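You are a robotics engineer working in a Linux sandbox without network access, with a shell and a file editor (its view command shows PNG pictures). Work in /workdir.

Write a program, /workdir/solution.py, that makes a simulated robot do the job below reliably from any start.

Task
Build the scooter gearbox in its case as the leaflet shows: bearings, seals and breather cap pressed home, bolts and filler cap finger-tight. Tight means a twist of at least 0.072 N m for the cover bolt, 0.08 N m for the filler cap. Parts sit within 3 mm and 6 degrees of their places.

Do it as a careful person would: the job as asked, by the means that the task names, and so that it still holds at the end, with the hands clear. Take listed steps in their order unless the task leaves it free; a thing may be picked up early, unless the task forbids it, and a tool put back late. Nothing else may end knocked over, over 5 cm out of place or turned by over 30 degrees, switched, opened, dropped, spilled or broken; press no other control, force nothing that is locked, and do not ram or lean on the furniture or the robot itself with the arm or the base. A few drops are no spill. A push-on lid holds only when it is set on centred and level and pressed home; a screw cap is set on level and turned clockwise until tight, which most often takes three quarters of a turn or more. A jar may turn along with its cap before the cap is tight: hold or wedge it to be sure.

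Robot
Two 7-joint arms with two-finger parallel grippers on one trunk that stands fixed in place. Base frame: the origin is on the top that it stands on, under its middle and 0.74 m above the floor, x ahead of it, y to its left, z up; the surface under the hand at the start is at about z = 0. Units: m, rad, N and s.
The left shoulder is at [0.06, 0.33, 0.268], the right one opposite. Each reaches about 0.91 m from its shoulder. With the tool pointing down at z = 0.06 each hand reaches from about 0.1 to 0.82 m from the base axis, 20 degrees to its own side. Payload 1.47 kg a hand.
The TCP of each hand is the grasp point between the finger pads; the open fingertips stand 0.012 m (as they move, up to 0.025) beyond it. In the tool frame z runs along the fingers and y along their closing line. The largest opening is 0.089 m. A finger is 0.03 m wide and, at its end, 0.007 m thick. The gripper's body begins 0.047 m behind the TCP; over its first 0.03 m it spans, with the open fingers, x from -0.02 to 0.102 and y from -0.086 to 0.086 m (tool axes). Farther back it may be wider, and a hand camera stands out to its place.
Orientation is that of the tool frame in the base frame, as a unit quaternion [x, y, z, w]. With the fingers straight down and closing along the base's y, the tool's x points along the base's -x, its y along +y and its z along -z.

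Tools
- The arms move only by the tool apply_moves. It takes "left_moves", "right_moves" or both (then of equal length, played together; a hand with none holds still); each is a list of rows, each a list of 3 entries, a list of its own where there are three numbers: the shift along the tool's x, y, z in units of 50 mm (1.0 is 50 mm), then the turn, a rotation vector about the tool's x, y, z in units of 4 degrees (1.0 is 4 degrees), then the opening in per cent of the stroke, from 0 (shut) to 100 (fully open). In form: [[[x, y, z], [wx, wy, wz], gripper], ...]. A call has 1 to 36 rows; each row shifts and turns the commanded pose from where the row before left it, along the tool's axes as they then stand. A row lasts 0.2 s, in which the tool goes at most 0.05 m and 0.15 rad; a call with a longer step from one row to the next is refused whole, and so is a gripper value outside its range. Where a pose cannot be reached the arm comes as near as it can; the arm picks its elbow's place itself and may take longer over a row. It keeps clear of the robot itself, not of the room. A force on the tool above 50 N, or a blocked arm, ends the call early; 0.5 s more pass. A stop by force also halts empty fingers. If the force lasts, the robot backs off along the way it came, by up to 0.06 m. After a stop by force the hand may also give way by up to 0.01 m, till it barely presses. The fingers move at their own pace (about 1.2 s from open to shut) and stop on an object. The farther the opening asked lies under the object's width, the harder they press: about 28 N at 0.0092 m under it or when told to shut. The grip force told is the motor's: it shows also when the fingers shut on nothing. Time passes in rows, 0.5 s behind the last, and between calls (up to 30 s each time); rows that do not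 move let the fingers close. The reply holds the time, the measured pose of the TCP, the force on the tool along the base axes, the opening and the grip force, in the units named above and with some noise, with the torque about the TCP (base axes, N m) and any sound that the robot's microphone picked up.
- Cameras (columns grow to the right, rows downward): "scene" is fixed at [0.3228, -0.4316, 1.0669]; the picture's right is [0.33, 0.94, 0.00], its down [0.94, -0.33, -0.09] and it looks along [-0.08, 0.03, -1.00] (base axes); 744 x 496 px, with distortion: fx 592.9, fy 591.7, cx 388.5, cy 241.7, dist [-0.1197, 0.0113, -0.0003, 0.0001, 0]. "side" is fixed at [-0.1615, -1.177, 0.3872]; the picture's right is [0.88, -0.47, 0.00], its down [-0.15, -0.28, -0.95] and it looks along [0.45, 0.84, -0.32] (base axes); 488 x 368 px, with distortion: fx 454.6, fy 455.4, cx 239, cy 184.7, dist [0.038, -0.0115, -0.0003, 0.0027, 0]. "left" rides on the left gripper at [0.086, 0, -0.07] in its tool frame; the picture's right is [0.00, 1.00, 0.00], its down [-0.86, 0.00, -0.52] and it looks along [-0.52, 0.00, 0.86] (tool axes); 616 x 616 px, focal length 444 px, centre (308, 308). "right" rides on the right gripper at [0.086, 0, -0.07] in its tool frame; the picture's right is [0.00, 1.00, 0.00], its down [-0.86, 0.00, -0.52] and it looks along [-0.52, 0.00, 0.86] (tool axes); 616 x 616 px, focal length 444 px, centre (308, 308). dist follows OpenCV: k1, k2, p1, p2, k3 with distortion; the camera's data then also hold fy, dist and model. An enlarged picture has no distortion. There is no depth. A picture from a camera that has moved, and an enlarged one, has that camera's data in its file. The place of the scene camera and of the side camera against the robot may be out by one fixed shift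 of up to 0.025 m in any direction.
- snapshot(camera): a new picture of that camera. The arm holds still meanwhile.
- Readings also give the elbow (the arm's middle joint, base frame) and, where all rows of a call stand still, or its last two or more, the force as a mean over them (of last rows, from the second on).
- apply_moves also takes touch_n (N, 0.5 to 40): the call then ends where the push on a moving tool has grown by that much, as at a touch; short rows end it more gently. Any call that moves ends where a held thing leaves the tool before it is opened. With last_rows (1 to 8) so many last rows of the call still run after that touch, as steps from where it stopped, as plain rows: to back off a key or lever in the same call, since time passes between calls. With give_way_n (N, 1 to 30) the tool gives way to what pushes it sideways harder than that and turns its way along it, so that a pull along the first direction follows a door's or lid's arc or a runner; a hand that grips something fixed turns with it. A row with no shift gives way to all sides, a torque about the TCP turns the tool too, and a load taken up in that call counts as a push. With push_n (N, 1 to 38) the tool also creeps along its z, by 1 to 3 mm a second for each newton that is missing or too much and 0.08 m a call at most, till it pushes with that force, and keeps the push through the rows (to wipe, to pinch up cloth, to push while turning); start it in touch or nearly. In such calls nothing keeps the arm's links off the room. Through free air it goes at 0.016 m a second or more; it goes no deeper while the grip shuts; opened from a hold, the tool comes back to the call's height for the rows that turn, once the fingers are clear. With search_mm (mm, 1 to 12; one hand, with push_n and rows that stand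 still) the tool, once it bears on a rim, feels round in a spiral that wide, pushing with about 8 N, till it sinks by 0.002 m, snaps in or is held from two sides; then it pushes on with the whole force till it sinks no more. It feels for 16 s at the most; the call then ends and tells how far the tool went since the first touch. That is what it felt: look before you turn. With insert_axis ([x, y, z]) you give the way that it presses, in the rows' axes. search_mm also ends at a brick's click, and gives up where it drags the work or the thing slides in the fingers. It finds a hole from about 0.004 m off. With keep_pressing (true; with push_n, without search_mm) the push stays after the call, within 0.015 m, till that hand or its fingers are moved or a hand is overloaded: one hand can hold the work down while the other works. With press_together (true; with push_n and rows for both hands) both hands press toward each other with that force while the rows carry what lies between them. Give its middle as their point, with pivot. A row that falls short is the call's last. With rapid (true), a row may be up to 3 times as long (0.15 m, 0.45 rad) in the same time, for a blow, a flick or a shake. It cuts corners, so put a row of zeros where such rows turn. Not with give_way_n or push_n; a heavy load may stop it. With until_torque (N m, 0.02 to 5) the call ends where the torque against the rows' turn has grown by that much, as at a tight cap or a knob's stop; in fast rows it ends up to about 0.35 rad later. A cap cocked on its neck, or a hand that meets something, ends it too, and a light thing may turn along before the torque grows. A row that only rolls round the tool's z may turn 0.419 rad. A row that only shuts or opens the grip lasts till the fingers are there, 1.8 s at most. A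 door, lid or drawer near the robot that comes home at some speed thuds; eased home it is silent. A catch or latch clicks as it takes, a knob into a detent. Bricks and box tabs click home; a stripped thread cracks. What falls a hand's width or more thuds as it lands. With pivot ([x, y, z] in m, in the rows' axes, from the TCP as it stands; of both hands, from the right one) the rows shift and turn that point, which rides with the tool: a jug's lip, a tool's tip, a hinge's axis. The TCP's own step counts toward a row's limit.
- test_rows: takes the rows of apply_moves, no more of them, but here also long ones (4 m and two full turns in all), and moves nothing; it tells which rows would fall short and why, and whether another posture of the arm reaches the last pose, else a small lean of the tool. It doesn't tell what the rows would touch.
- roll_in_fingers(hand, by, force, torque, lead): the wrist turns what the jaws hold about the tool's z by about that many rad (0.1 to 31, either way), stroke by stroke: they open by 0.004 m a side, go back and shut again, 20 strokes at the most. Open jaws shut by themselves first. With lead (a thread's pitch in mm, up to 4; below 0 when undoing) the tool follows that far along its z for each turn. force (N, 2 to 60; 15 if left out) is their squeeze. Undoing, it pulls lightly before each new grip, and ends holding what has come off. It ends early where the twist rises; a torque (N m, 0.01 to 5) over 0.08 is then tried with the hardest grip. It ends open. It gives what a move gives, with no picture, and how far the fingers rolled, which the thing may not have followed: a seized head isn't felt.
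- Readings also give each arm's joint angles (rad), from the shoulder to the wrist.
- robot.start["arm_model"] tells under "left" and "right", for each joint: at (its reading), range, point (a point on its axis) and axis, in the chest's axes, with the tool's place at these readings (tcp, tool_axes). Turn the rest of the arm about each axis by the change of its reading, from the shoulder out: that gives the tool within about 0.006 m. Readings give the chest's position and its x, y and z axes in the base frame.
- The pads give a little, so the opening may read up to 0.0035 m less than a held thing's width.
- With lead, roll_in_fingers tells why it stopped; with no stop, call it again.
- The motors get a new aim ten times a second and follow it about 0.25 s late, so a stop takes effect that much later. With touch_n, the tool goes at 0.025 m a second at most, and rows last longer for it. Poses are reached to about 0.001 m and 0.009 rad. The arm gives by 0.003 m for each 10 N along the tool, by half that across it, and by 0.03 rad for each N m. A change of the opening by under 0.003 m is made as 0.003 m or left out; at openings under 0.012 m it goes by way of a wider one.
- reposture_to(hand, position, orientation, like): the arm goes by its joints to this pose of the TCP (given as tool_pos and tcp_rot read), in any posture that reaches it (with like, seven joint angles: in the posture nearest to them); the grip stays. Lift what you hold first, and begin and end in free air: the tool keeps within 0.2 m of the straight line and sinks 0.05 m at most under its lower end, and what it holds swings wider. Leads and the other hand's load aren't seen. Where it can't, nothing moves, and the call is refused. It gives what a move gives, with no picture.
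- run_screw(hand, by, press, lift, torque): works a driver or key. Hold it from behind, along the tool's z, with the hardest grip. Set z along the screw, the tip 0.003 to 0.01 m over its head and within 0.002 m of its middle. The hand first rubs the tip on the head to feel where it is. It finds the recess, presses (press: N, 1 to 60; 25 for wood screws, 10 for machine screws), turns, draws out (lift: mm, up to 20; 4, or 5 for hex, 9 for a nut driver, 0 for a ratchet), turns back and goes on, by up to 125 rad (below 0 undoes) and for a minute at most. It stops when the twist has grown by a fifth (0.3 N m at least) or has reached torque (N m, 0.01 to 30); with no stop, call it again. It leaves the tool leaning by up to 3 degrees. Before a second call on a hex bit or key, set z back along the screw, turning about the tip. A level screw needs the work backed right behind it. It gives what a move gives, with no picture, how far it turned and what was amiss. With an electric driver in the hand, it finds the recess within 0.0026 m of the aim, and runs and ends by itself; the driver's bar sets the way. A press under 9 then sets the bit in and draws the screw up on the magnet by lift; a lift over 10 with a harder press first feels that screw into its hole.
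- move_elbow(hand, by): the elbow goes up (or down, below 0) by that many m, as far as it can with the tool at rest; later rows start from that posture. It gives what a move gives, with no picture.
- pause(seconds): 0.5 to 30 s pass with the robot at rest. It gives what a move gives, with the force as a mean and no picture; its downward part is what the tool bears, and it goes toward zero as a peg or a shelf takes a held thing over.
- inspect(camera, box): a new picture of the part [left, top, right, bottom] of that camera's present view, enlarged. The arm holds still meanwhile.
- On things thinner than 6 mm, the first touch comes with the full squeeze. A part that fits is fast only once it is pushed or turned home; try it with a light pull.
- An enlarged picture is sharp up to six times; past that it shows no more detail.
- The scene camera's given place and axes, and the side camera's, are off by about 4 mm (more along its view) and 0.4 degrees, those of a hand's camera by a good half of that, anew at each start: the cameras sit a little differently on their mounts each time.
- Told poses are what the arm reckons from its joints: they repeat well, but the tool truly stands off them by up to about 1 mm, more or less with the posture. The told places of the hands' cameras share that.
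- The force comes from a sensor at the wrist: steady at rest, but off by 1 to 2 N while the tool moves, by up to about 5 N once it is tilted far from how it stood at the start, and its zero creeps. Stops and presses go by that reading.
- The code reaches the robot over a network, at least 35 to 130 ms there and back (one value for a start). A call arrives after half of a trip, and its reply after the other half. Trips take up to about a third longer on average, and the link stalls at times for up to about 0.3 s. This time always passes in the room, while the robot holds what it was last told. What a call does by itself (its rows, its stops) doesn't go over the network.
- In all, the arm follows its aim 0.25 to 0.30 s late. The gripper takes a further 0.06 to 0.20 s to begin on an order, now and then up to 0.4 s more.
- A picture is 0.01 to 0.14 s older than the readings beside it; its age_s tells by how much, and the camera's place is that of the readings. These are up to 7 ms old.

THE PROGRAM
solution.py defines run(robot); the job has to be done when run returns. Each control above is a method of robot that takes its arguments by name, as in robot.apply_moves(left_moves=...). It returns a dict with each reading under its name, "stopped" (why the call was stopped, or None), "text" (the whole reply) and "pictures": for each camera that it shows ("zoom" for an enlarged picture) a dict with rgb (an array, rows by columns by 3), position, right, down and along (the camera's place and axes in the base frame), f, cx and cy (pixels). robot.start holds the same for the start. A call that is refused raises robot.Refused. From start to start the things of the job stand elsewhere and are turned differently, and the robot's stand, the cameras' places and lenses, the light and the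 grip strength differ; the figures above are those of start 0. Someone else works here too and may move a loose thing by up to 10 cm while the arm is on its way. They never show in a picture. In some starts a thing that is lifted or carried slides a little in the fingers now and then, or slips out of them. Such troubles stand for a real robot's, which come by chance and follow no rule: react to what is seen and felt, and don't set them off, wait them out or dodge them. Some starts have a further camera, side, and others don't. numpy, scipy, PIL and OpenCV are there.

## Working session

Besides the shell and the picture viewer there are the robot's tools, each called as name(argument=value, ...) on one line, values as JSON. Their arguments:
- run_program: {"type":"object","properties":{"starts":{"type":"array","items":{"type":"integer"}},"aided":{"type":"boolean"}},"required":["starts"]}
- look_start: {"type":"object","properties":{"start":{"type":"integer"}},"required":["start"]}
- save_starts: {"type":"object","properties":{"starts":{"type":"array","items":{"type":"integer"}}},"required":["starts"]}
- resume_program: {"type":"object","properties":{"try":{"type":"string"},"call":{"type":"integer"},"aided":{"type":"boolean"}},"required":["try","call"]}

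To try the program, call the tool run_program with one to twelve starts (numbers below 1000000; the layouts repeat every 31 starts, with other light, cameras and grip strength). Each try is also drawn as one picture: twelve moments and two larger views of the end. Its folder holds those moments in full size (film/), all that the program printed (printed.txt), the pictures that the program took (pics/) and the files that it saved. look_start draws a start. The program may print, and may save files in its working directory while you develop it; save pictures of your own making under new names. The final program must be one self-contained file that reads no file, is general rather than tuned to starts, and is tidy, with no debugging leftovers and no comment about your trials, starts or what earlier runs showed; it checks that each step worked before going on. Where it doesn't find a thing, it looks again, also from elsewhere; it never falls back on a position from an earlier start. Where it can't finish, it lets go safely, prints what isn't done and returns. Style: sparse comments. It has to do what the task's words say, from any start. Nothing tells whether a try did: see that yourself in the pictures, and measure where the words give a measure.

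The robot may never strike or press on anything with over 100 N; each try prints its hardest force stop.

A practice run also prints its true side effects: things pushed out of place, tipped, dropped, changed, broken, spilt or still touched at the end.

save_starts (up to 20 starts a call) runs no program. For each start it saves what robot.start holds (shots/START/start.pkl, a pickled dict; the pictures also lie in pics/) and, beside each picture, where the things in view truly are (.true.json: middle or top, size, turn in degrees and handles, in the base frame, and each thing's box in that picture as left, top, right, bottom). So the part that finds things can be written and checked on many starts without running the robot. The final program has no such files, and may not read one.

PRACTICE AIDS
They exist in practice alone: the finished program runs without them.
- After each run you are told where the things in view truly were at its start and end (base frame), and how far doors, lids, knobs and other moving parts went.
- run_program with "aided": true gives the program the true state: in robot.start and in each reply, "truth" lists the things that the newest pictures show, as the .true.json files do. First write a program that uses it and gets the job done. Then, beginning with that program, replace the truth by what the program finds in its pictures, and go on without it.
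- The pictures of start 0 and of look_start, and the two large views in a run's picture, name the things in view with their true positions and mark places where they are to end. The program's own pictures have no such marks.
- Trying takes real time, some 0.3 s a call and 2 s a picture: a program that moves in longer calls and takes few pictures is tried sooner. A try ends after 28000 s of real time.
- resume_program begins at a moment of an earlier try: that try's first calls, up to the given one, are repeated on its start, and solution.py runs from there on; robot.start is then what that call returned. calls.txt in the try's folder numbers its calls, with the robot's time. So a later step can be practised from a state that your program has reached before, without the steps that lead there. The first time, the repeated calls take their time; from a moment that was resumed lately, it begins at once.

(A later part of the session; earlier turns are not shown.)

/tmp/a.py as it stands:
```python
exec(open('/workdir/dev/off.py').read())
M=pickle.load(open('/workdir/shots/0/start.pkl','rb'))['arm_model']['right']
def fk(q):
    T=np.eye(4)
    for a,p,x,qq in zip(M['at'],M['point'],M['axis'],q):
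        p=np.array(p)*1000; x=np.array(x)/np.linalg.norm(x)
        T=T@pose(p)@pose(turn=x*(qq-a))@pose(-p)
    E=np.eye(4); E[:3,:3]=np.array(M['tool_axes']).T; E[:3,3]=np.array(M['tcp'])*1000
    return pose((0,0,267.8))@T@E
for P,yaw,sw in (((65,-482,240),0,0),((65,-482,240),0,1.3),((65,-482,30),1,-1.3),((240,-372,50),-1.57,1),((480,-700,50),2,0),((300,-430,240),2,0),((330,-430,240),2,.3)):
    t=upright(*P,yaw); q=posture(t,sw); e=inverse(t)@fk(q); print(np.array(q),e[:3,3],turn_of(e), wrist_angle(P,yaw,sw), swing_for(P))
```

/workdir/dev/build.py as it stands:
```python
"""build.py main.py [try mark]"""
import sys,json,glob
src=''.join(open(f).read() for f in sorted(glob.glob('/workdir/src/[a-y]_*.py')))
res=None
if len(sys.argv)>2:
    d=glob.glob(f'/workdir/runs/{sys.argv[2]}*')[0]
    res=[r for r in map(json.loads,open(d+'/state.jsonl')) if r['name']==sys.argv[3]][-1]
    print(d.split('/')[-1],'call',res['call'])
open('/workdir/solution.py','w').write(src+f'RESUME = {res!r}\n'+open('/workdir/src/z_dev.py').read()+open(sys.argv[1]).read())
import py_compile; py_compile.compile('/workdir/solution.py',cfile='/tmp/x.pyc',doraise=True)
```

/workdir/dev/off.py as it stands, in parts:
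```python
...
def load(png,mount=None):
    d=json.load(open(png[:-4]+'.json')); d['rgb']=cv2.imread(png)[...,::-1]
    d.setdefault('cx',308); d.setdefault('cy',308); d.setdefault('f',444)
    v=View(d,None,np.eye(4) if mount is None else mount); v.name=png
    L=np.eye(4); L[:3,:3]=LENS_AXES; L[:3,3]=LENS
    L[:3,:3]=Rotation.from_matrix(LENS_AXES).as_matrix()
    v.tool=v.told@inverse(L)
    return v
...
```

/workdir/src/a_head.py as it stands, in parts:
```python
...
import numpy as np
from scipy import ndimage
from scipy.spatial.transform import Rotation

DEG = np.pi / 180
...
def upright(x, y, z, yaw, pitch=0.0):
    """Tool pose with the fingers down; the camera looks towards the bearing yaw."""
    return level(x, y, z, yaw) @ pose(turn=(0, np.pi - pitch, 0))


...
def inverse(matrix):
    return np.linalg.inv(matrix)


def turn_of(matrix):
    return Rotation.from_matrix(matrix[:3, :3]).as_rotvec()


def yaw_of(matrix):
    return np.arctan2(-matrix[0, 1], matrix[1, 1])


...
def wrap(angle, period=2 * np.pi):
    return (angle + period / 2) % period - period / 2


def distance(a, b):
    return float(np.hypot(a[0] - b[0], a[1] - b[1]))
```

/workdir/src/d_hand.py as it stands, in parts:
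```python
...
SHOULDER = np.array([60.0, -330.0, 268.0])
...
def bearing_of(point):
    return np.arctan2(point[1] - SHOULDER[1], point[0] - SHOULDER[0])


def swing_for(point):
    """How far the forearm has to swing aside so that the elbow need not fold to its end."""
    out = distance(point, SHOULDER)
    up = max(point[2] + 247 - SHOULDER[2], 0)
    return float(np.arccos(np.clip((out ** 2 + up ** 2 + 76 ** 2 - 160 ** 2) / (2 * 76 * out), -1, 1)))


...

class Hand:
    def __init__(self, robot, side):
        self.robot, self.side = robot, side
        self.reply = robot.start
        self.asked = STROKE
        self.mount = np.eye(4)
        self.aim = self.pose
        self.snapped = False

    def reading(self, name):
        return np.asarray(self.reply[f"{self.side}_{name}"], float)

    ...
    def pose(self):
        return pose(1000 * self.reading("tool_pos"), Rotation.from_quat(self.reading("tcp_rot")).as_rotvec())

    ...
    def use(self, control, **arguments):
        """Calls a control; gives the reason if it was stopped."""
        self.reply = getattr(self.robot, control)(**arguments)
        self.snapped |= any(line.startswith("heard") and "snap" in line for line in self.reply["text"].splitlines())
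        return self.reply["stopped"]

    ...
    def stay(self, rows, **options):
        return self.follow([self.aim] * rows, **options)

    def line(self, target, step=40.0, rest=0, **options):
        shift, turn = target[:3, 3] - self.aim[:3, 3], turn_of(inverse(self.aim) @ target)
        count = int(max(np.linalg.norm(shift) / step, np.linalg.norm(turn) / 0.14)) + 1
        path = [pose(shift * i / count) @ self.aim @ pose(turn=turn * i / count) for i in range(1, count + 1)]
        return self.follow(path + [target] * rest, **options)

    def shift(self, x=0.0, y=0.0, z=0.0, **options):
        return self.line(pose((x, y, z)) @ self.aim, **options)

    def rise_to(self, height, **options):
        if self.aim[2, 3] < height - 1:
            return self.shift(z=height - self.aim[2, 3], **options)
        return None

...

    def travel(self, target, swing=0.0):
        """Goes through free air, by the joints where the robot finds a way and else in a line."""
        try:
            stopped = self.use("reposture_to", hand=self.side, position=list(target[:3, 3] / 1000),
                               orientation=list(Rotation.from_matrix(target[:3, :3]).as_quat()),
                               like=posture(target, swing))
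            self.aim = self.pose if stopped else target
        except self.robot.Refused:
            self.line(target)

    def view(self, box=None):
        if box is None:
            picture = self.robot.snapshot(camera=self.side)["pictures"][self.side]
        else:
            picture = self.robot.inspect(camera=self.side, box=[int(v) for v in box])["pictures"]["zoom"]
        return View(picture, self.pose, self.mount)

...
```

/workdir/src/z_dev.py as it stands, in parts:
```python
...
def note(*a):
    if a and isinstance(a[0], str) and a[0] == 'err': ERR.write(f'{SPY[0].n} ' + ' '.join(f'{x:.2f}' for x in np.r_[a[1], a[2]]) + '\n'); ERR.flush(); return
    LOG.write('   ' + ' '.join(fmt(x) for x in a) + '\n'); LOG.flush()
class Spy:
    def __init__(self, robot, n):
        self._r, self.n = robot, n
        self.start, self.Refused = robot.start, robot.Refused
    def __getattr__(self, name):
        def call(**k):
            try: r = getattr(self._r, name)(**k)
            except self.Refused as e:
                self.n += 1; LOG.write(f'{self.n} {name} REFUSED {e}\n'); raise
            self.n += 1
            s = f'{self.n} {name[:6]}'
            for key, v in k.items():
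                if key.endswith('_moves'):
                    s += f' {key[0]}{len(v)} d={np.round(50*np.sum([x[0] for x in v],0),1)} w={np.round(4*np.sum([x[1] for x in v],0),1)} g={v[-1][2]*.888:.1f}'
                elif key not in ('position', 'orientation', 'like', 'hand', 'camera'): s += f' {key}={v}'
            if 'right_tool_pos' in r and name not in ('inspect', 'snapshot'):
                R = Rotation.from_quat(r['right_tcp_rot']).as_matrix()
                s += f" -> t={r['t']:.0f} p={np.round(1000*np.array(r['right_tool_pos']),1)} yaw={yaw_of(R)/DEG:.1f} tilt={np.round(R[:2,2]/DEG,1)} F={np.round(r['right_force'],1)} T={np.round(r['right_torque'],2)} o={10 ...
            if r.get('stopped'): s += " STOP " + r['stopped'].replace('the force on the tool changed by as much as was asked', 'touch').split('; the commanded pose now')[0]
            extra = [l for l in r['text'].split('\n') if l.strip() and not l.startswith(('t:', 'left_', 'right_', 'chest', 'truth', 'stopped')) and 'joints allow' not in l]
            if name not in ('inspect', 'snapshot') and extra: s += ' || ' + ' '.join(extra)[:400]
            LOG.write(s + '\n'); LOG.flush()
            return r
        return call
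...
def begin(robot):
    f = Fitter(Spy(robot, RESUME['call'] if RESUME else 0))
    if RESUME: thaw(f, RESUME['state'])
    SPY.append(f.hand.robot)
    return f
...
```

```bash
cd /workdir && python - <<'E'
import re
s=open('src/z_dev.py').read()
s=s.replace("""/{r['right_grip_force']:.0f}\"""","""/{r['right_grip_force']:.0f}\"
                if JOINTS: s += f" q={np.round(r['right_joint angles'],2)}\"""")
s=s.replace("class Spy:","JOINTS = []\nclass Spy:")
open('src/z_dev.py','w').write(s)
E
python - <<'E'
import pickle,numpy as np
np.set_printoptions(precision=4,suppress=True,linewidth=200)
for s in (0,5,10):
    d=pickle.load(open(f'/workdir/shots/{s}/start.pkl','rb'))
    print([k for k in d]) if s==0 else 0
    M=d['arm_model']['right']
    print(d['chest position'], M['at'], np.array(M['point'])[:2].ravel(), M['tcp'])
print({k:np.array(v) for k,v in M.items()})
E
cat > /tmp/c.py <<'E'
exec(open('/tmp/a.py').read().split('for P,yaw')[0])
from scipy.optimize import least_squares
lo,hi=np.array(M['range']).T
def ik(t,seed):
    def res(q):
        e=inverse(t)@fk(np.r_[q,0]); return np.r_[e[:3,3],200*(e[:3,2]-(0,0,1)),3*(q-seed)*(0.1,.1,1,.1,2,.1)]
    s=least_squares(res,seed,bounds=(lo[:6]+.05,hi[:6]-.05))
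    e=inverse(fk(np.r_[s.x,0]))@t
    return np.r_[s.x,np.arctan2(e[1,0],e[0,0])],np.linalg.norm(e[:3,3])
for P in ((205,-342),(240,-372),(240,-422),(23,-497),(65,-482),(290,-480),(350,-500)):
  for z in (30,100,240,300):
    t=upright(*P,z,bearing_of(P)+np.pi/2)
    b=bearing_of(P)
    print(P,z,*ik(t,np.array([b,0,0,2.6,2.6,-.7])),*ik(t,np.array([b,0,0,2.6,-2.6,-.7])),*ik(t,np.array([b,0,0,2.6,0,.7])))
E
python /tmp/c.py
```

```text
['stopped', 'text', 't', 'left_tool_pos', 'left_tcp_rot', 'left_force', 'left_torque', 'left_opening', 'left_grip_force', 'left_joint angles', 'left_elbow', 'right_tool_pos', 'right_tcp_rot', 'right_force', 'right_torque', 'right_opening', 'right_grip_force', 'right_joint angles', 'right_elbow', 'chest position', 'chest axes', 'pictures', 'arm_model']
[-0.0, -0.0001, 0.2678] [-1.5139, -0.2618, -0.03246, 1.97885, -0.0082, 1.42593, 1.59994] [ 0.06 -0.33  0.    0.06 -0.33  0.  ] [0.0677, -0.7306, 0.0765]
[-0.0001, -0.0001, 0.268] [-1.53746, -0.25168, -0.01047, 2.20191, -0.00209, 1.19136, 1.59401] [ 0.06 -0.33  0.    0.06 -0.33  0.  ] [0.0689, -0.7306, -0.0048]
[0.0001, -0.0001, 0.2679] [-1.50378, -0.25272, -0.0384, 1.89264, -0.01012, 1.50203, 1.60047] [ 0.06 -0.33  0.    0.06 -0.33  0.  ] [0.0685, -0.7305, 0.1036]
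{'at': array([-1.5038, -0.2527, -0.0384,  1.8926, -0.0101,  1.502 ,  1.6005]), 'range': array([[-3.0543,  3.0543],
       [-2.0246,  2.0595],
       [-3.0543,  3.0543],
       [-0.0524,  3.1591],
       [-3.0543,  3.0543],
       [-1.6581,  3.1067],
       [-3.0543,  3.0543]]), 'point': array([[ 0.06  , -0.33  ,  0.    ],
       [ 0.06  , -0.33  ,  0.    ],
       [ 0.0551, -0.2569,  0.2837],
       [ 0.0565, -0.3077,  0.2968],
       [ 0.0663, -0.6546,  0.3504],
       [ 0.0663, -0.6546,  0.3504],
       [ 0.0686, -0.7305,  0.2534]]), 'axis': array([[ 0.    ,  0.    ,  1.    ],
       [ 0.9978,  0.067 ,  0.    ],
       [-0.0168,  0.2495,  0.9682],
       [ 0.9995,  0.0298,  0.0096],
       [ 0.0304, -0.9971, -0.0693],
       [ 0.9995,  0.0305, -0.0005],
       [-0.0005,  0.0005, -1.    ]]), 'slides': array([False, False, False, False, False, False, False]), 'tcp': array([ 0.0685, -0.7305,  0.1036]), 'tool_axes': array([[-1.    , -0.0008,  0.0005],
       [-0.0008,  1.    ,  0.0005],
       [-0.0005,  0.0005, -1.    ]])}
(205, -342) 30 [ 0.7  -0.15 -0.67  2.87  2.9  -0.4  -1.22] 0.10943025000360744 [-0.87 -0.15  0.67  2.88 -2.9  -0.4  -1.92] 0.10934498978217912 [ 0.79 -1.97 -1.58  3.11 -1.51  2.04  2.44] 14.941303982079537
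(205, -342) 100 [ 0.72 -0.49 -0.57  2.84  2.76 -0.75 -1.  ] 0.02078646681858609 [-0.89 -0.49  0.57  2.84 -2.76 -0.75 -2.14] 0.020764341857249482 [ 0.86 -1.97 -1.05  3.11 -1.04  2.01  2.49] 4.005552518873618
(205, -342) 240 [ 1.07 -0.87 -0.55  2.6   2.72 -1.36 -0.7 ] 0.009987598967012965 [-1.23 -0.87  0.55  2.6  -2.72 -1.36 -2.44] 0.00998087158657423 [-0.08 -1.31  0.    2.84 -0.    1.61  1.57] 0.0009394917657364456
(205, -342) 300 [ 1.38 -1.   -0.54  2.46  2.69 -1.61 -0.44] 0.009098195703019256 [-1.54 -1.    0.54  2.46 -2.69 -1.61 -2.7 ] 0.009077616503639134 [-0.08 -1.22  0.    2.64 -0.    1.72  1.57] 0.0007276736980358824
(240, -372) 30 [-1.52  0.05  1.35  2.73  3.   -0.41 -1.39] 1.0254615291417903 [ 1.06  0.05 -1.35  2.73 -3.   -0.41 -1.75] 1.0247619641313976 [ 0.61 -1.27 -1.39  3.11 -1.37  1.29  2.37] 2.361952787684459
(240, -372) 100 [ 0.57 -0.3  -0.65  2.7   2.86 -0.7  -1.18] 0.04470474905567588 [-1.03 -0.31  0.65  2.7  -2.86 -0.7  -1.96] 0.04467062040201202 [ 0.29 -1.16 -0.7   3.11 -0.69  1.19  2.07] 0.9067222480018546
(240, -372) 240 [ 0.81 -0.67 -0.62  2.48  2.76 -1.26 -0.92] 0.01656346548155587 [-1.27 -0.67  0.62  2.48 -2.76 -1.26 -2.22] 0.016553268944961973 [-0.23 -1.11  0.    2.79 -0.    1.47  1.57] 0.0007460683752542048
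(240, -372) 300 [ 1.02 -0.77 -0.63  2.34  2.72 -1.48 -0.76] 0.015650080224485042 [-1.48 -0.77  0.63  2.34 -2.72 -1.48 -2.38] 0.015641987050685185 [-0.23 -1.06  0.    2.6  -0.    1.61  1.57] 0.0006095320882060053
(240, -422) 30 [-1.23  0.08  0.81  2.67  3.   -0.42 -1.39] 0.33516632856925066 [ 0.29  0.08 -0.81  2.67 -3.   -0.42 -1.75] 0.33464357390515753 [ 0.17 -0.66 -1.    3.11 -0.96  0.68  2.16] 1.2177586472949247
(240, -422) 100 [ 0.21 -0.21 -0.59  2.64  2.96 -0.69 -1.33] 0.05481485774679325 [-1.16 -0.21  0.59  2.64 -2.96 -0.69 -1.81] 0.054830731846432085 [-0.47 -0.88 -0.    3.11  0.    0.91  1.57] 0.0008373252600899916
(240, -422) 240 [ 0.54 -0.58 -0.65  2.42  2.78 -1.22 -0.99] 0.021005534050898795 [-1.49 -0.58  0.65  2.42 -2.78 -1.22 -2.15] 0.0209929344595814 [-0.47 -1.03  0.    2.76 -0.    1.41  1.57] 0.000666829437838402
(240, -422) 300 [ 0.74 -0.69 -0.67  2.28  2.73 -1.44 -0.86] 0.019287906366851314 [-1.68 -0.69  0.67  2.28 -2.73 -1.44 -2.29] 0.019276987489688386 [-0.47 -0.99  0.    2.57 -0.    1.56  1.57] 0.0005589833912942505
(23, -497) 30 [-0.83 -0.07 -0.9   2.78  3.   -0.4  -1.38] 0.44953051342950584 [-2.75 -0.07  0.9   2.78 -3.   -0.4  -1.76] 0.44797160772653766 [-0.92 -1.71 -1.53  3.11 -1.5   1.74  2.41] 6.366738257608782
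(23, -497) 100 [-0.98 -0.37 -0.63  2.75  2.81 -0.72 -1.11] 0.03424846190645529 [-2.6  -0.37  0.63  2.75 -2.81 -0.72 -2.04] 0.034216732251313796 [-1.05 -1.51 -0.94  3.11 -0.94  1.53  2.28] 0.8462473609640185
(23, -497) 240 [-0.73 -0.73 -0.59  2.52  2.74 -1.28 -0.85] 0.013809697100976655 [-2.85 -0.73  0.59  2.52 -2.74 -1.28 -2.29] 0.01380140442103365 [-1.79 -1.18  0.    2.81 -0.    1.52  1.57] 0.0008122291607632747
(23, -497) 300 [-0.48 -0.85 -0.6   2.38  2.7  -1.52 -0.66] 0.013535859838410264 [-3.   -0.8   0.58  2.37 -2.74 -1.49 -2.39] 0.012329845711173933 [-1.79 -1.12  0.    2.61 -0.    1.65  1.57] 0.0006506944671094073
(65, -482) 30 [-0.92 -0.11 -0.55  2.85  2.99 -0.39 -1.35] 0.10753049773872278 [-2.16 -0.11  0.55  2.85 -2.99 -0.39 -1.79] 0.10762911759336796 [-0.67 -1.97 -1.59  3.11 -1.53  2.03  2.43] 12.666726519842252
(65, -482) 100 [-0.73 -0.45 -0.58  2.82  2.77 -0.74 -1.03] 0.023616559709258 [-2.34 -0.45  0.58  2.82 -2.77 -0.74 -2.12] 0.023592148888399292 [-0.6  -1.97 -1.07  3.11 -1.07  2.    2.48] 1.8567120429807025
(65, -482) 240 [-0.42 -0.83 -0.56  2.58  2.73 -1.33 -0.74] 0.010842127090607022 [-2.66 -0.83  0.56  2.58 -2.73 -1.33 -2.4 ] 0.01083561952107333 [-1.54 -1.27  0.    2.83 -0.    1.59  1.57] 0.0009063523058191951
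(65, -482) 300 [-0.06 -0.99 -0.56  2.44  2.68 -1.61 -0.44] 0.01176219012936334 [-3.   -0.99  0.56  2.44 -2.68 -1.6  -2.69] 0.011659842599817028 [-1.54 -1.19  0.    2.63 -0.    1.7   1.57] 0.0007078641570179133
(290, -480) 30 [-1.06  0.27  0.57  2.42  2.85 -0.51 -1.24] 0.04621505559285452 [-0.1   0.27 -0.57  2.42 -2.85 -0.51 -1.9 ] 0.046200725579193955 [-0.58 -0.18 -0.    2.94  0.    0.38  1.57] 0.00017172466547759523
(290, -480) 100 [-1.52  0.11  1.    2.38  3.   -0.71 -1.41] 0.2710535683608996 [ 0.36  0.11 -1.    2.38 -3.   -0.71 -1.73] 0.2707783220920964 [-0.58 -0.47 -0.    2.89  0.    0.72  1.57] 0.0002960177145883792
(290, -480) 240 [ 0.2  -0.2  -0.67  2.17  3.   -1.13 -1.4 ] 0.06358284337789254 [-1.35 -0.2   0.67  2.17 -3.   -1.13 -1.75] 0.06349504777025738 [-0.58 -0.71  0.    2.61 -0.    1.24  1.57] 0.000394528955156053
(290, -480) 300 [ 0.17 -0.23 -0.62  2.03  3.   -1.3  -1.39] 0.04720053039208355 [-1.33 -0.23  0.62  2.03 -3.   -1.3  -1.75] 0.04714446588962274 [-0.58 -0.71  0.    2.44 -0.    1.41  1.57] 0.00037492852090872936
(350, -500) 30 [-0.94  0.42  0.52  2.19  2.78 -0.61 -1.19] 0.022136224251484274 [-0.12  0.42 -0.52  2.19 -2.78 -0.61 -1.95] 0.02213337869758254 [-0.53  0.    0.    2.73  0.    0.41  1.57] 0.00011986422361136252
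(350, -500) 100 [-1.01  0.27  0.56  2.15  2.94 -0.77 -1.36] 0.03563684878657765 [-0.05  0.27 -0.56  2.15 -2.94 -0.77 -1.78] 0.03562480212507513 [-0.53 -0.23 -0.    2.69  0.    0.68  1.57] 0.00010653288814936631
(350, -500) 240 [-1.63  0.13  1.2   1.94  3.   -1.15 -1.42] 0.2535107701962426 [ 0.57  0.13 -1.2   1.94 -3.   -1.15 -1.72] 0.2533040553236357 [-0.53 -0.47  0.    2.45 -0.    1.16  1.57] 0.0002442796620035226
(350, -500) 300 [ 1.43 -0.8  -1.23  1.88  2.4  -1.58 -0.73] 0.05250437000863474 [ 0.74  0.13 -1.39  1.8  -3.   -1.32 -1.72] 0.31536814159133875 [-0.53 -0.49  0.    2.29 -0.    1.34  1.57] 0.000278269022510455
```

View /workdir/start0/pics/000_scene.png

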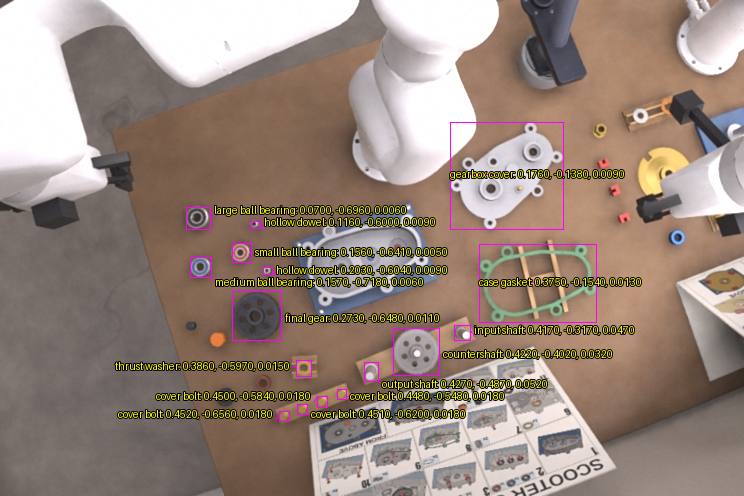

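View /workdir/start0/pics/000_side.png

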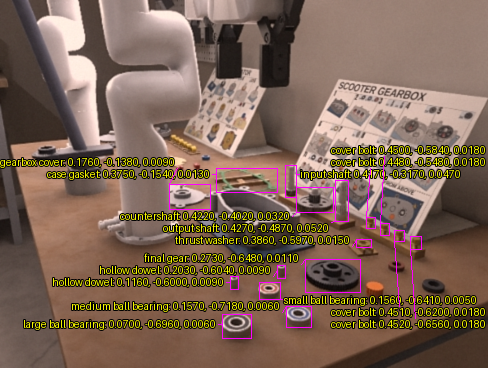

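```bash
cd /workdir && python - <<'E'
s=open('src/d_hand.py').read()
a=s.index('def swing_for'); b=s.index('class Hand:')
new='''def cramped(point):
    """Whether the elbow would have to fold past its end to bring the TCP to a point with the wrist as usual."""
    return np.hypot(distance(point, SHOULDER) - 76, point[2] + 247 - SHOULDER[2]) < 143


class Arm:
    """The arm's geometry. With the wrist flipped (1 or -1) it reaches closer to the shoulder."""

    def __init__(self, start, side):
        self.model = model = start["arm_model"][side]
        self.chest = pose(1000 * np.asarray(start["chest position"]))
        self.tool = pose(1000 * np.asarray(model["tcp"]), turn_of(np.transpose(model["tool_axes"])))
        self.limits = np.transpose(model["range"])

    def forward(self, joints):
        chain = self.chest
        for at, point, axis, angle in zip(self.model["at"], self.model["point"], self.model["axis"], joints):
            pivot = 1000 * np.asarray(point)
            chain = chain @ pose(pivot, np.asarray(axis) * (angle - at)) @ pose(-pivot)
        return chain @ self.tool

    def posture(self, tool, flip):
        bearing = bearing_of(tool[:3, 3])
        seed = np.array([bearing + 0.8 * flip, -0.5, -0.6 * flip, 2.5, 2.7 * flip, -1.0 if flip else 1.0])

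        def misfit(joints):
            error = inverse(tool) @ self.forward([*joints, 0])
            return np.r_[error[:3, 3], 200 * (error[:3, 2] - (0, 0, 1)), (joints - seed) * (0.3, 0.3, 3, 0.3, 6, 0.3)]

        joints = least_squares(misfit, seed, bounds=(self.limits[0, :6] + 0.05, self.limits[1, :6] - 0.05), ftol=1e-3).x
        return [*joints, yaw_of(inverse(self.forward([*joints, 0])) @ tool)]


def wrist_angle(point, yaw):
    return wrap(bearing_of(point) + np.pi - yaw)


'''
s=s[:a]+new+s[b:]
s=s.replace("        self.mount = np.eye(4)\n","        self.arm = Arm(robot.start, side) if 'arm_model' in robot.start else dev_arm(side)\n        self.mount = np.eye(4)\n")
s=s.replace("def travel(self, target, swing=0.0):","def travel(self, target, flip=0):").replace("like=posture(target, swing))","like=self.arm.posture(target, flip))")
open('src/d_hand.py','w').write(s)
s=open('src/a_head.py').read()
s=s.replace("from scipy import ndimage\n","from scipy import ndimage\nfrom scipy.optimize import least_squares\n")
open('src/a_head.py','w').write(s)
import pickle
d=pickle.load(open('shots/0/start.pkl','rb'))
open('src/z_dev.py','a').write('\nSTART0 = '+repr({k:d[k] for k in ('arm_model','chest position')})+'\ndef dev_arm(side): return Arm(START0, side)\n')
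E
tail -c 600 src/z_dev.py
cat > dev/m4.py <<'E'
def run(robot):
    f = begin(robot); hand, bench = f.hand, f.bench
    JOINTS.append(1)
    hand.asked = 20
    hand.rise_to(240)
    hand.travel(upright(240,-422,240,0))
    def go(t, flip):
        q = hand.arm.posture(t, flip)
        note('like', np.array(q))
        try:
            hand.use("reposture_to", hand='right', position=list(t[:3, 3] / 1000), orientation=list(Rotation.from_matrix(t[:3, :3]).as_quat()), like=q)
            hand.aim = t
            return True
        except robot.Refused: return False
    if not go(upright(240,-422,240,90*DEG), 1):
        a = hand.reading('joint angles'); b = np.array(hand.arm.posture(upright(240,-422,240,90*DEG), 1))
        for s in (.25,.5,.75,1):
            q = a + s*(b-a); t = hand.arm.forward(q)
            try: hand.use("reposture_to", hand='right', position=list(t[:3, 3] / 1000), orientation=list(Rotation.from_matrix(t[:3, :3]).as_quat()), like=list(q))
            except robot.Refused: return
        hand.aim = hand.pose
    hand.line(upright(240,-422,120,90*DEG))
    hand.line(upright(240,-422,55,90*DEG), rest=1)
    hand.shift(z=-1.3); hand.shift(z=-1.3);  hand.shift(x=1.3); hand.stay(5)
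    hand.view()
    hand.line(upright(240,-422,140,90*DEG))
    hand.line(upright(205,-342,140,20*DEG))
    hand.line(upright(205,-342,100,20*DEG), rest=1)
    hand.view()
    hand.line(upright(205,-342,100,-60*DEG), rest=1)
    hand.line(upright(205,-342,140,-60*DEG), rest=1)
    hand.line(upright(240,-372,140,-90*DEG), rest=1)
    hand.line(upright(240,-372,55,-90*DEG), rest=1)
    hand.line(upright(240,-372,240,-90*DEG), rest=1)
    go(upright(65,-482,240,-90*DEG), 1)
    hand.line(upright(65,-482,30,-90*DEG), rest=1)
    hand.view()
    hand.line(upright(65,-482,240,-90*DEG), rest=1)
    go(upright(400,-600,240,0*DEG), 0)
    go(upright(205,-342,240,0*DEG), -1)
    hand.line(upright(205,-342,100,0*DEG), rest=1)
    hand.line(upright(205,-342,240,0*DEG), rest=1)
    go(upright(400,-600,240,0*DEG), 0)
E
python dev/build.py dev/m4.py 015_start0 start
```

```text
06, -0.33, 0.0], [0.0557, -0.2543, 0.283], [0.0569, -0.305, 0.2966], [0.0656, -0.655, 0.3234], [0.0656, -0.655, 0.3234], [0.0676, -0.7308, 0.2263]], 'axis': [[0.0, 0.0, 1.0], [0.9984, 0.0569, 0.0], [-0.0147, 0.2584, 0.9659], [0.9996, 0.0256, 0.0084], [0.0265, -0.989, -0.1458], [0.9996, 0.0267, 0.0003], [0.0003, 0.0015, -1.0]], 'slides': [False, False, False, False, False, False, False], 'tcp': [0.0677, -0.7306, 0.0765], 'tool_axes': [[-1.0, 0.0024, -0.0003], [0.0024, 1.0, 0.0015], [0.0003, 0.0015, -1.0]]}}, 'chest position': [-0.0, -0.0001, 0.2678]}
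def dev_arm(side): return Arm(START0, side)
015_start0 call 45
```

resume_program(try="015_start0", call=45)

```text
start 0: the program ran to its end; ended at 120 s after 32 calls; force stops 0; side effects: none; picture: runs/016_start0/film.png
truly, at the start (base frame, m): input shaft middle [0.417, -0.317, 0.047], turned -87.0 degrees; countershaft middle [0.422, -0.402, 0.032], turned -87.0 degrees; output shaft middle [0.427, -0.487, 0.052], turned -87.0 degrees; final gear middle [0.273, -0.648, 0.011], turned -94.0 degrees; thrust washer middle [0.386, -0.597, 0.015], turned -106.0 degrees; hollow dowel middle [0.116, -0.6, 0.009], turned -68.0 degrees; hollow dowel middle [0.203, -0.604, 0.009], turned -57.0 degrees; case gasket middle [0.375, -0.154, 0.013], turned -97.0 degrees; gearbox cover middle [0.176, -0.138, 0.009], turned -68.0 degrees; small ball bearing middle [0.156, -0.641, 0.005], turned -98.0 degrees; medium ball bearing middle [0.157, -0.718, 0.006], turned -82.0 degrees; large ball bearing middle [0.07, -0.696, 0.006], turned -77.0 degrees; cover bolt middle [0.448, -0.548, 0.018], turned -88.0 degrees; cover bolt middle [0.45, -0.584, 0.018], turned -88.0 degrees; cover bolt middle [0.451, -0.62, 0.018], turned -88.0 degrees; cover bolt middle [0.452, -0.656, 0.018], turned -88.0 degrees
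truly, at the end (base frame, m): input shaft middle [0.417, -0.317, 0.047], turned -87.0 degrees; countershaft middle [0.422, -0.402, 0.032], turned -87.0 degrees; output shaft middle [0.427, -0.487, 0.052], turned -87.0 degrees; final gear middle [0.273, -0.648, 0.011], turned -94.0 degrees; thrust washer middle [0.386, -0.597, 0.015], turned -106.0 degrees; hollow dowel middle [0.116, -0.6, 0.009], turned -68.0 degrees; hollow dowel middle [0.203, -0.604, 0.009], turned -57.0 degrees; case gasket middle [0.375, -0.154, 0.013], turned -97.0 degrees; gearbox cover middle [0.176, -0.138, 0.009], turned -68.0 degrees; small ball bearing middle [0.156, -0.641, 0.005], turned -98.0 degrees; medium ball bearing middle [0.157, -0.718, 0.006], turned -82.0 degrees; large ball bearing middle [0.07, -0.696, 0.006], turned -77.0 degrees; cover bolt middle [0.448, -0.548, 0.018], turned -88.0 degrees; cover bolt middle [0.45, -0.584, 0.018], turned -88.0 degrees; cover bolt middle [0.451, -0.62, 0.018], turned -88.0 degrees; cover bolt middle [0.452, -0.656, 0.018], turned -88.0 degrees
```

```bash
cd /workdir && sed -E 's/ +/ /g' runs/016_start0/log.txt | cut -c1-420; cat runs/016_start0/err.txt
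```

```text
46 apply_ r3 d=[ 0. 0. -110.] w=[0. 0. 0.] g=20.0 -> t=82 p=[ 240.9 -428.4 239.5] yaw=16.7 tilt=[ 0. -0.1] F=[0.2 0.1 0.3] T=[-0.02 0.03 -0.02] o=28.5/2 q=[-0.04 -1.08 -0.32 2.74 -0.28 1.46 2.69]
47 repost -> t=83 p=[ 239.7 -421.9 240. ] yaw=0.1 tilt=[-0.1 0.1] F=[-0.1 0. 0.1] T=[ 0. -0.01 0. ] o=20.1/0 q=[-0.51 -1.03 0.03 2.76 0.02 1.42 2.64]
 like [ 0.65 -0.64 -0.7 2.43 2.72 -1.25 -1.38]
48 reposture_to REFUSED it found no way there; nothing moved
49 repost -> t=86 p=[ 422.6 -386.4 383.4] yaw=35.7 tilt=[43.2 17.1] F=[-0.4 -0.8 -1.8] T=[ 0.15 -0.24 0.05] o=20.1/0 q=[-0.21 -0.93 -0.17 2.67 0.69 0.75 1.64]
50 repost -> t=87 p=[ 463.4 -498.3 446.3] yaw=12.4 tilt=[56. -1.2] F=[ 0.5 -0.9 -2.3] T=[ 0.02 -0.33 0.11] o=20.1/0 q=[ 0.06 -0.83 -0.33 2.59 1.38 0.09 0.63]
51 repost -> t=89 p=[ 395.3 -547.4 312.4] yaw=43.5 tilt=[ 41.3 -19.1] F=[ 0.4 -0.9 -1.1] T=[ 0.03 -0.08 0.06] o=20.1/0 q=[ 0.36 -0.74 -0.52 2.52 2.04 -0.58 -0.36]
52 repost -> t=91 p=[ 240. -421.9 240.2] yaw=89.8 tilt=[0. 0.2] F=[ 0.1 -0.3 -0.1] T=[ 0.04 0.02 -0.02] o=20.1/0 q=[ 0.66 -0.64 -0.71 2.43 2.72 -1.25 -1.37]
53 apply_ r4 d=[ 0.3 -0. 120.2] w=[ 0. 0.2 -0.2] g=20.0 -> t=93 p=[ 240.2 -422.8 119.3] yaw=90.0 tilt=[0. 0.2] F=[ 0.1 -0.4 0. ] T=[ 0.06 0. -0.01] o=20.1/0 q=[ 0.74 -0.46 -0.95 2.65 2.64 -0.84 -1.37]
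54 apply_ r3 d=[ 0. 0. 65.] w=[0. 0. 0.] g=20.0 -> t=94 p=[ 239.8 -422.7 54.9] yaw=90.0 tilt=[0.2 0. ] F=[-0.1 -0.3 0.4] T=[ 0.05 -0.03 -0.01] o=20.1/0 q=[ 1.02 -0.25 -1.31 2.7 2.67 -0.56 -1.45]
55 apply_ r1 d=[0. 0. 1.3] w=[0. 0. 0.] g=20.0 -> t=95 p=[ 240. -422.5 54. ] yaw=90.0 tilt=[0.1 0.1] F=[-0.4 0.2 0.1] T=[-0.02 -0.06 0. ] o=20.1/0 q=[ 1.04 -0.26 -1.32 2.7 2.65 -0.56 -1.42]
56 apply_ r1 d=[0. 0. 1.3] w=[0. 0. 0.] g=20.0 -> t=96 p=[ 239.7 -422.7 52.3] yaw=89.8 tilt=[ 0.2 -0. ] F=[ 0. -0.2 0.2] T=[ 0.01 -0.01 0. ] o=20.1/0 q=[ 1.06 -0.26 -1.34 2.7 2.65 -0.55 -1.43]
57 apply_ r1 d=[ 0. -1.3 0. ] w=[0. 0. 0.] g=20.0 -> t=96 p=[ 241.1 -422.8 52.3] yaw=90.0 tilt=[0.2 0. ] F=[-0.2 -0.1 -0.1] T=[ 0.02 -0.03 -0.01] o=20.1/0 q=[ 1.07 -0.26 -1.36 2.7 2.65 -0.55 -1.43]
58 apply_ r5 d=[0. 0. 0.] w=[0. 0. 0.] g=20.0 -> t=98 p=[ 241.2 -422.8 52.3] yaw=90.0 tilt=[0.2 0. ] F=[-0.1 -0.2 0.1] T=[ 0.03 -0.02 -0.01] o=20.1/0 q=[ 1.07 -0.26 -1.36 2.7 2.65 -0.55 -1.43]
59 snapsh
60 apply_ r3 d=[ 0. 1.3 -87.6] w=[0. 0. 0.] g=20.0 -> t=99 p=[ 239.7 -422.7 140. ] yaw=89.8 tilt=[ 0.2 -0. ] F=[ 0. 0. -0.2] T=[ 0. -0.01 -0.01] o=20.1/0 q=[ 0.72 -0.53 -0.89 2.63 2.63 -0.92 -1.35]
61 apply_ r9 d=[-47.4 67. 0. ] w=[ 0. 0. 70.] g=20.0 -> t=103 p=[ 204.7 -342. 139.4] yaw=20.0 tilt=[ 0. -0.2] F=[-0.7 -0.6 -0.5] T=[ 0.1 -0.1 -0.01] o=20.1/0 q=[ 0.96 -0.7 -0.64 2.81 2.65 -0.99 0.38]
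62 apply_ r3 d=[ 0. 0. 40.] w=[0. 0. 0.] g=20.0 -> t=103 p=[ 204.9 -342.2 136.2] yaw=20.3 tilt=[-0.1 -0.2] F=[-0.4 -0.1 0.1] T=[ 0.01 -0.06 -0.01] o=20.1/0 q=[ 0.96 -0.7 -0.65 2.82 2.65 -0.98 0.37] || right hand out of reach, approached as far as the arm can: row 1 (row 1: the arm would meet the robot's body; short by 0.016 m and 0.0 rad)
63 snapsh
64 apply_ r12 d=[-0.1 0.3 36.2] w=[-0.3 0. 80.3] g=20.0 -> t=104 p=[ 205. -342.1 136.3] yaw=20.3 tilt=[ 0. -0.2] F=[-0.1 -0.3 0.4] T=[ 0.03 -0.02 -0.02] o=20.1/0 q=[ 0.96 -0.7 -0.65 2.82 2.65 -0.98 0.37] || right hand out of reach, approached as far as the arm can: row 1 (row 1: the arm would meet the robot's body; short by 0.003 m and 0.122 rad)
65 apply_ r12 d=[ 0. 0.1 -3.7] w=[-0.2 0.1 80.3] g=20.0 -> t=105 p=[ 205. -342.2 136.3] yaw=20.3 tilt=[ 0. -0.2] F=[ 0.1 -0.3 0.1] T=[ 0.04 0.01 -0.01] o=20.1/0 q=[ 0.96 -0.7 -0.65 2.82 2.65 -0.98 0.37] || right hand out of reach, approached as far as the arm can: row 1 (row 1: the arm would meet the robot's body; short by 0.0 m and 0.122 rad)
66 apply_ r15 d=[-38.7 -6.5 -3.6] w=[ -0.2 0.2 110.3] g=20.0 -> t=106 p=[ 205. -342.2 136.3] yaw=20.3 tilt=[ 0. -0.2] F=[-0.1 -0.1 0.3] T=[ 0. -0.02 -0.02] o=20.1/0 q=[ 0.96 -0.7 -0.65 2.82 2.65 -0.98 0.37] || right hand out of reach, approached as far as the arm can: row 1 (row 1: the arm would meet the robot's body; short by 0.003 m and 0.14 rad)
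67 apply_ r15 d=[-38.7 -6.3 81.4] w=[ -0.2 0.2 110.3] g=20.0 -> t=107 p=[ 205. -342.2 136.3] yaw=20.3 tilt=[ 0. -0.2] F=[-0.2 0. 0.2] T=[-0.01 -0.03 -0.02] o=20.1/0 q=[ 0.96 -0.7 -0.65 2.82 2.65 -0.98 0.37] || right hand out of reach, approached as far as the arm can: row 1 (row 1: the arm would meet the robot's body; short by 0.007 m and 0.14 rad)
68 apply_ r15 d=[ -38.7 -6.7 -103.6] w=[ -0.2 0.2 110.3] g=20.0 -> t=108 p=[ 205. -342.2 136.3] yaw=20.3 tilt=[ 0. -0.2] F=[-0.4 -0.1 0.5] T=[ 0.01 -0.06 -0.01] o=20.1/0 q=[ 0.96 -0.7 -0.65 2.82 2.65 -0.98 0.37] || right hand out of reach, approached as far as the arm can: row 1 (row 1: the arm would meet the robot's body; short by 0.008 m and 0.14 rad)
 like [-0.35 -0.87 -0.58 2.59 2.7 -1.36 0.92]
69 reposture_to REFUSED it found no way there; nothing moved
70 apply_ r15 d=[ 41.2 -163.5 106.7] w=[ -0.2 0.2 110.3] g=20.0 -> t=109 p=[ 205. -342.2 136.3] yaw=20.3 tilt=[ 0. -0.2] F=[ 0.1 -0.2 0.1] T=[ 0.02 0.02 -0.02] o=20.1/0 q=[ 0.96 -0.7 -0.65 2.82 2.65 -0.98 0.37] || right hand out of reach, approached as far as the arm can: row 1 (row 1: the arm would meet the robot's body; short by 0.016 m and 0.14 rad)
71 snapsh
72 apply_ r15 d=[ 41.2 -164. -103.3] w=[ -0.2 0.2 110.3] g=20.0 -> t=110 p=[ 205. -342.2 136.3] yaw=20.3 tilt=[ 0. -0.2] F=[-0.1 -0.2 0.3] T=[ 0.03 -0.02 -0.02] o=20.1/0 q=[ 0.96 -0.7 -0.65 2.82 2.65 -0.98 0.37] || right hand out of reach, approached as far as the arm can: row 1 (row 1: the arm would meet the robot's body; short by 0.016 m and 0.14 rad)
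 like [-0.67 -0.12 0. 2.14 -0. 1.12 2.47]
73 repost -> t=113 p=[ 399.7 -600.4 239.6] yaw=0.2 tilt=[-0.1 0.1] F=[0. 0.1 0.4] T=[-0.02 0. -0.01] o=20.1/0 q=[-0.64 -0.12 -0.03 2.14 -0. 1.12 2.47]
 like [-1.3 -0.9 0.56 2.61 -2.7 -1.38 -1.01]
74 reposture_to REFUSED it found no way there; nothing moved
75 apply_ r10 d=[195. 258. 140.] w=[0. 0. 0.] g=20.0 -> t=116 p=[ 229.4 -374.6 117.2] yaw=0.3 tilt=[0. 0.] F=[ 0. -0.1 -0.2] T=[ 0.01 -0.01 -0.01] o=20.1/0 q=[-0.39 -1.15 0.18 3.14 0.18 1.15 2.74] || right hand out of reach, approached as far as the arm can: row 8 (row 8: the arm would meet the robot's body; short by 0.006 m and 0.0 rad)
76 apply_ r5 d=[ 24.3 32.7 -122.8] w=[0. 0. 0.3] g=20.0 -> t=117 p=[ 221.7 -363.6 160.2] yaw=-0.2 tilt=[-0. -0.2] F=[ 0.1 -0.5 0.1] T=[ 0.08 0.02 -0.02] o=20.1/0 q=[-0.67 -1.35 0.44 3.03 0.43 1.44 2.52] || right hand out of reach, approached as far as the arm can: row 2 (row 2: the arm would meet the robot's body; short by 0.02 m and 0.0 rad)
 like [-0.67 -0.12 0. 2.14 -0. 1.12 2.47]
77 repost -> t=120 p=[ 399.8 -600.8 238.9] yaw=0.0 tilt=[0.1 0.5] F=[-0.4 -0.3 -0.2] T=[ 0.05 -0.04 -0.02] o=20.1/0 q=[-0.68 -0.12 0. 2.14 0.01 1.12 2.46]
46 -0.26 0.09 -0.50 -0.11 -0.02 0.21
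53 0.20 -0.80 -0.70 0.16 -0.00 0.00
54 -0.20 -0.70 -0.10 -0.00 -0.16 0.00
55 0.00 -0.50 0.30 0.08 -0.08 0.00
56 -0.30 -0.70 -0.10 -0.00 -0.16 -0.16
57 -0.20 -0.80 -0.10 -0.00 -0.16 0.00
58 -0.10 -0.80 -0.10 -0.00 -0.16 0.00
60 -0.30 -0.70 0.00 -0.00 -0.16 -0.16
61 -0.30 0.00 -0.60 -0.23 -0.04 0.04
62 -0.10 -0.20 36.20 -0.25 0.07 0.28
64 0.00 -0.10 36.30 -0.22 0.12 80.28
65 0.00 -0.20 -3.70 -0.22 0.12 80.28
66 -35.00 29.80 -3.70 -0.19 0.19 110.28
67 -35.00 29.80 81.30 -0.19 0.19 110.28
68 -35.00 29.80 -103.70 -0.19 0.19 110.28
70 140.00 139.80 106.30 -0.19 0.19 110.28
72 140.00 139.80 -103.70 -0.19 0.19 110.28
75 24.40 -32.60 17.20 -0.00 -0.00 0.34
76 16.70 -21.60 -79.80 -0.23 0.00 -0.23
```

View /workdir/runs/016_start0/film.png

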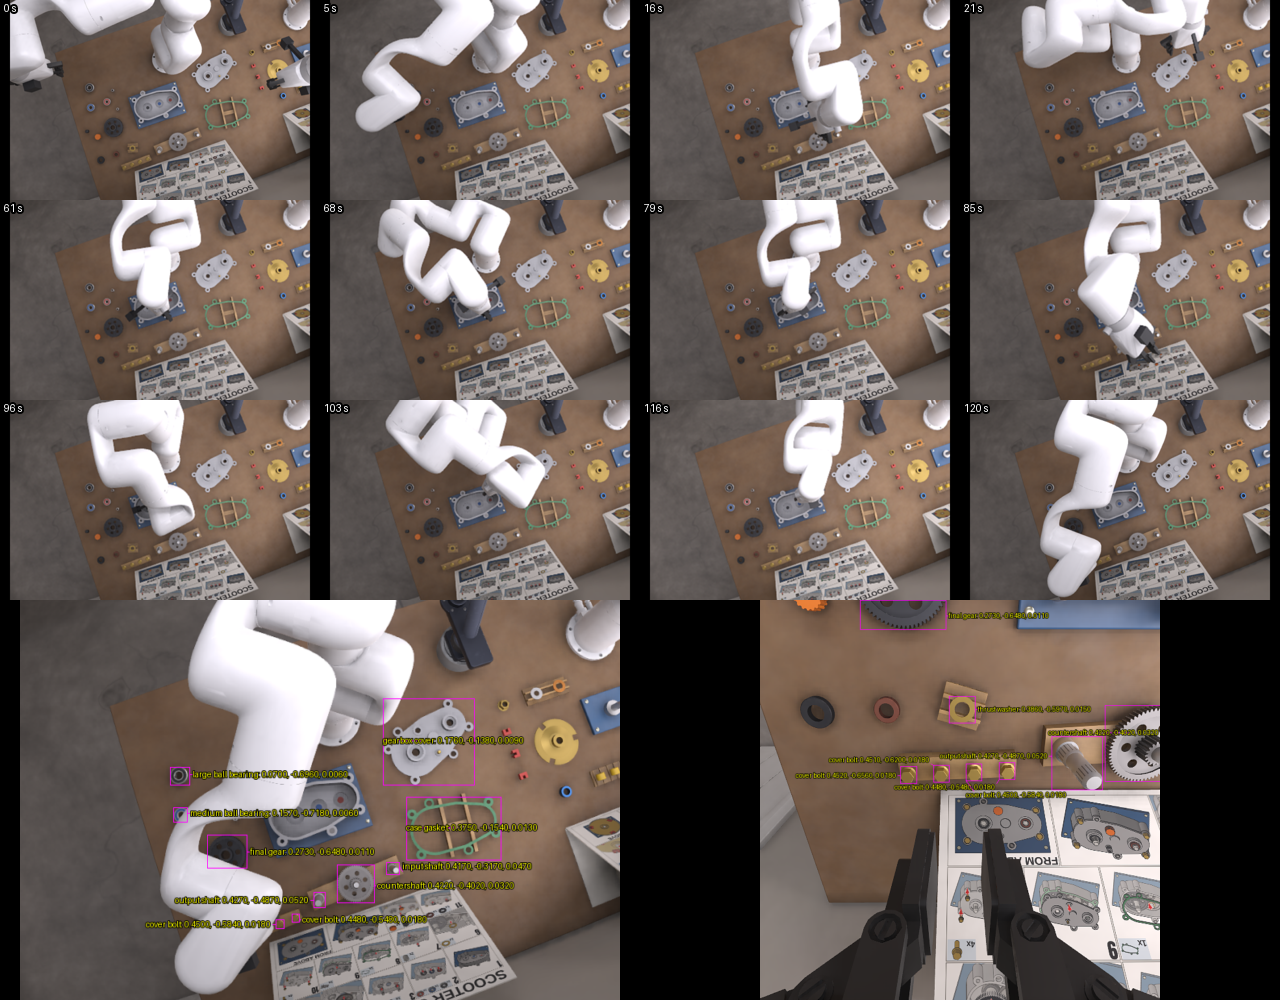

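```bash
cd /workdir && cat > dev/m4.py <<'E'
def run(robot):
    f = begin(robot); hand, bench = f.hand, f.bench
    JOINTS.append(1)
    hand.asked = 20
    hand.rise_to(240)
    hand.travel(upright(260,-430,240,0))
    def test(path):
        poses = [hand.aim] + path
        steps = [inverse(a) @ b for a, b in zip(poses, poses[1:])]
        rows = [[list(np.round(step[:3, 3] / 50, 6)), list(np.round(turn_of(step) / (4 * DEG), 6)), 40] for step in steps]
        r = robot.test_rows(right_moves=rows)
        return r
    def flip(t, k):
        a = hand.reading('joint angles'); b = np.array(hand.arm.posture(t, k))
        for s in (.25,.5,.75,1):
            q = a + s*(b-a); p = hand.arm.forward(q) if s < 1 else t
            hand.use("reposture_to", hand='right', position=list(p[:3, 3] / 1000), orientation=list(Rotation.from_matrix(p[:3, :3]).as_quat()), like=list(q))
        hand.aim = t
    for k in (0, 1):
        flip(upright(260,-430,240,(150 if k == 0 else 0)*DEG), k)
        y0 = 150 if k == 0 else 0
        for P in ((205,-342,98), (65,-482,29), (240,-372,46)):
            b = bearing_of(P)
            for rel in range(-180, 180, 30):
                yaw = b + rel * DEG
                turn = wrap(yaw - y0 * DEG) if k == 0 else wrap(yaw - b - 30 * DEG) + b + 30 * DEG
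                mid = upright(*SHOULDER[:2] + 225 * np.array([np.cos(b), np.sin(b)]), 240, yaw)
                r = test([upright(260,-430,240,y0*DEG+turn/2), upright(260,-430,240,y0*DEG+turn), mid, upright(*P[:2], 240, yaw), upright(*P[:2], 170, yaw), upright(*P, yaw)])
                note(k, P, rel, r['text'][:230].replace('\n', ' '))
    note(list(r))
E
python dev/build.py dev/m4.py 015_start0 start
```

```text
015_start0 call 45
```

resume_program(try="015_start0", call=45)

```text
start 0: the program ran to its end; ended at 103 s after 82 calls; force stops 0; side effects: none; picture: runs/017_start0/film.png
truly, at the start (base frame, m): input shaft middle [0.417, -0.317, 0.047], turned -87.0 degrees; countershaft middle [0.422, -0.402, 0.032], turned -87.0 degrees; output shaft middle [0.427, -0.487, 0.052], turned -87.0 degrees; final gear middle [0.273, -0.648, 0.011], turned -94.0 degrees; thrust washer middle [0.386, -0.597, 0.015], turned -106.0 degrees; hollow dowel middle [0.116, -0.6, 0.009], turned -68.0 degrees; hollow dowel middle [0.203, -0.604, 0.009], turned -57.0 degrees; case gasket middle [0.375, -0.154, 0.013], turned -97.0 degrees; gearbox cover middle [0.176, -0.138, 0.009], turned -68.0 degrees; small ball bearing middle [0.156, -0.641, 0.005], turned -98.0 degrees; medium ball bearing middle [0.157, -0.718, 0.006], turned -82.0 degrees; large ball bearing middle [0.07, -0.696, 0.006], turned -77.0 degrees; cover bolt middle [0.448, -0.548, 0.018], turned -88.0 degrees; cover bolt middle [0.45, -0.584, 0.018], turned -88.0 degrees; cover bolt middle [0.451, -0.62, 0.018], turned -88.0 degrees; cover bolt middle [0.452, -0.656, 0.018], turned -88.0 degrees
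truly, at the end (base frame, m): input shaft middle [0.417, -0.317, 0.047], turned -87.0 degrees; countershaft middle [0.422, -0.402, 0.032], turned -87.0 degrees; output shaft middle [0.427, -0.487, 0.052], turned -87.0 degrees; final gear middle [0.273, -0.648, 0.011], turned -94.0 degrees; thrust washer middle [0.386, -0.597, 0.015], turned -106.0 degrees; hollow dowel middle [0.116, -0.6, 0.009], turned -68.0 degrees; hollow dowel middle [0.203, -0.604, 0.009], turned -57.0 degrees; case gasket middle [0.375, -0.154, 0.013], turned -97.0 degrees; gearbox cover middle [0.176, -0.138, 0.009], turned -68.0 degrees; small ball bearing middle [0.156, -0.641, 0.005], turned -98.0 degrees; medium ball bearing middle [0.157, -0.718, 0.006], turned -82.0 degrees; large ball bearing middle [0.07, -0.696, 0.006], turned -77.0 degrees; cover bolt middle [0.448, -0.548, 0.018], turned -88.0 degrees; cover bolt middle [0.45, -0.584, 0.018], turned -88.0 degrees; cover bolt middle [0.451, -0.62, 0.018], turned -88.0 degrees; cover bolt middle [0.452, -0.656, 0.018], turned -88.0 degrees
```

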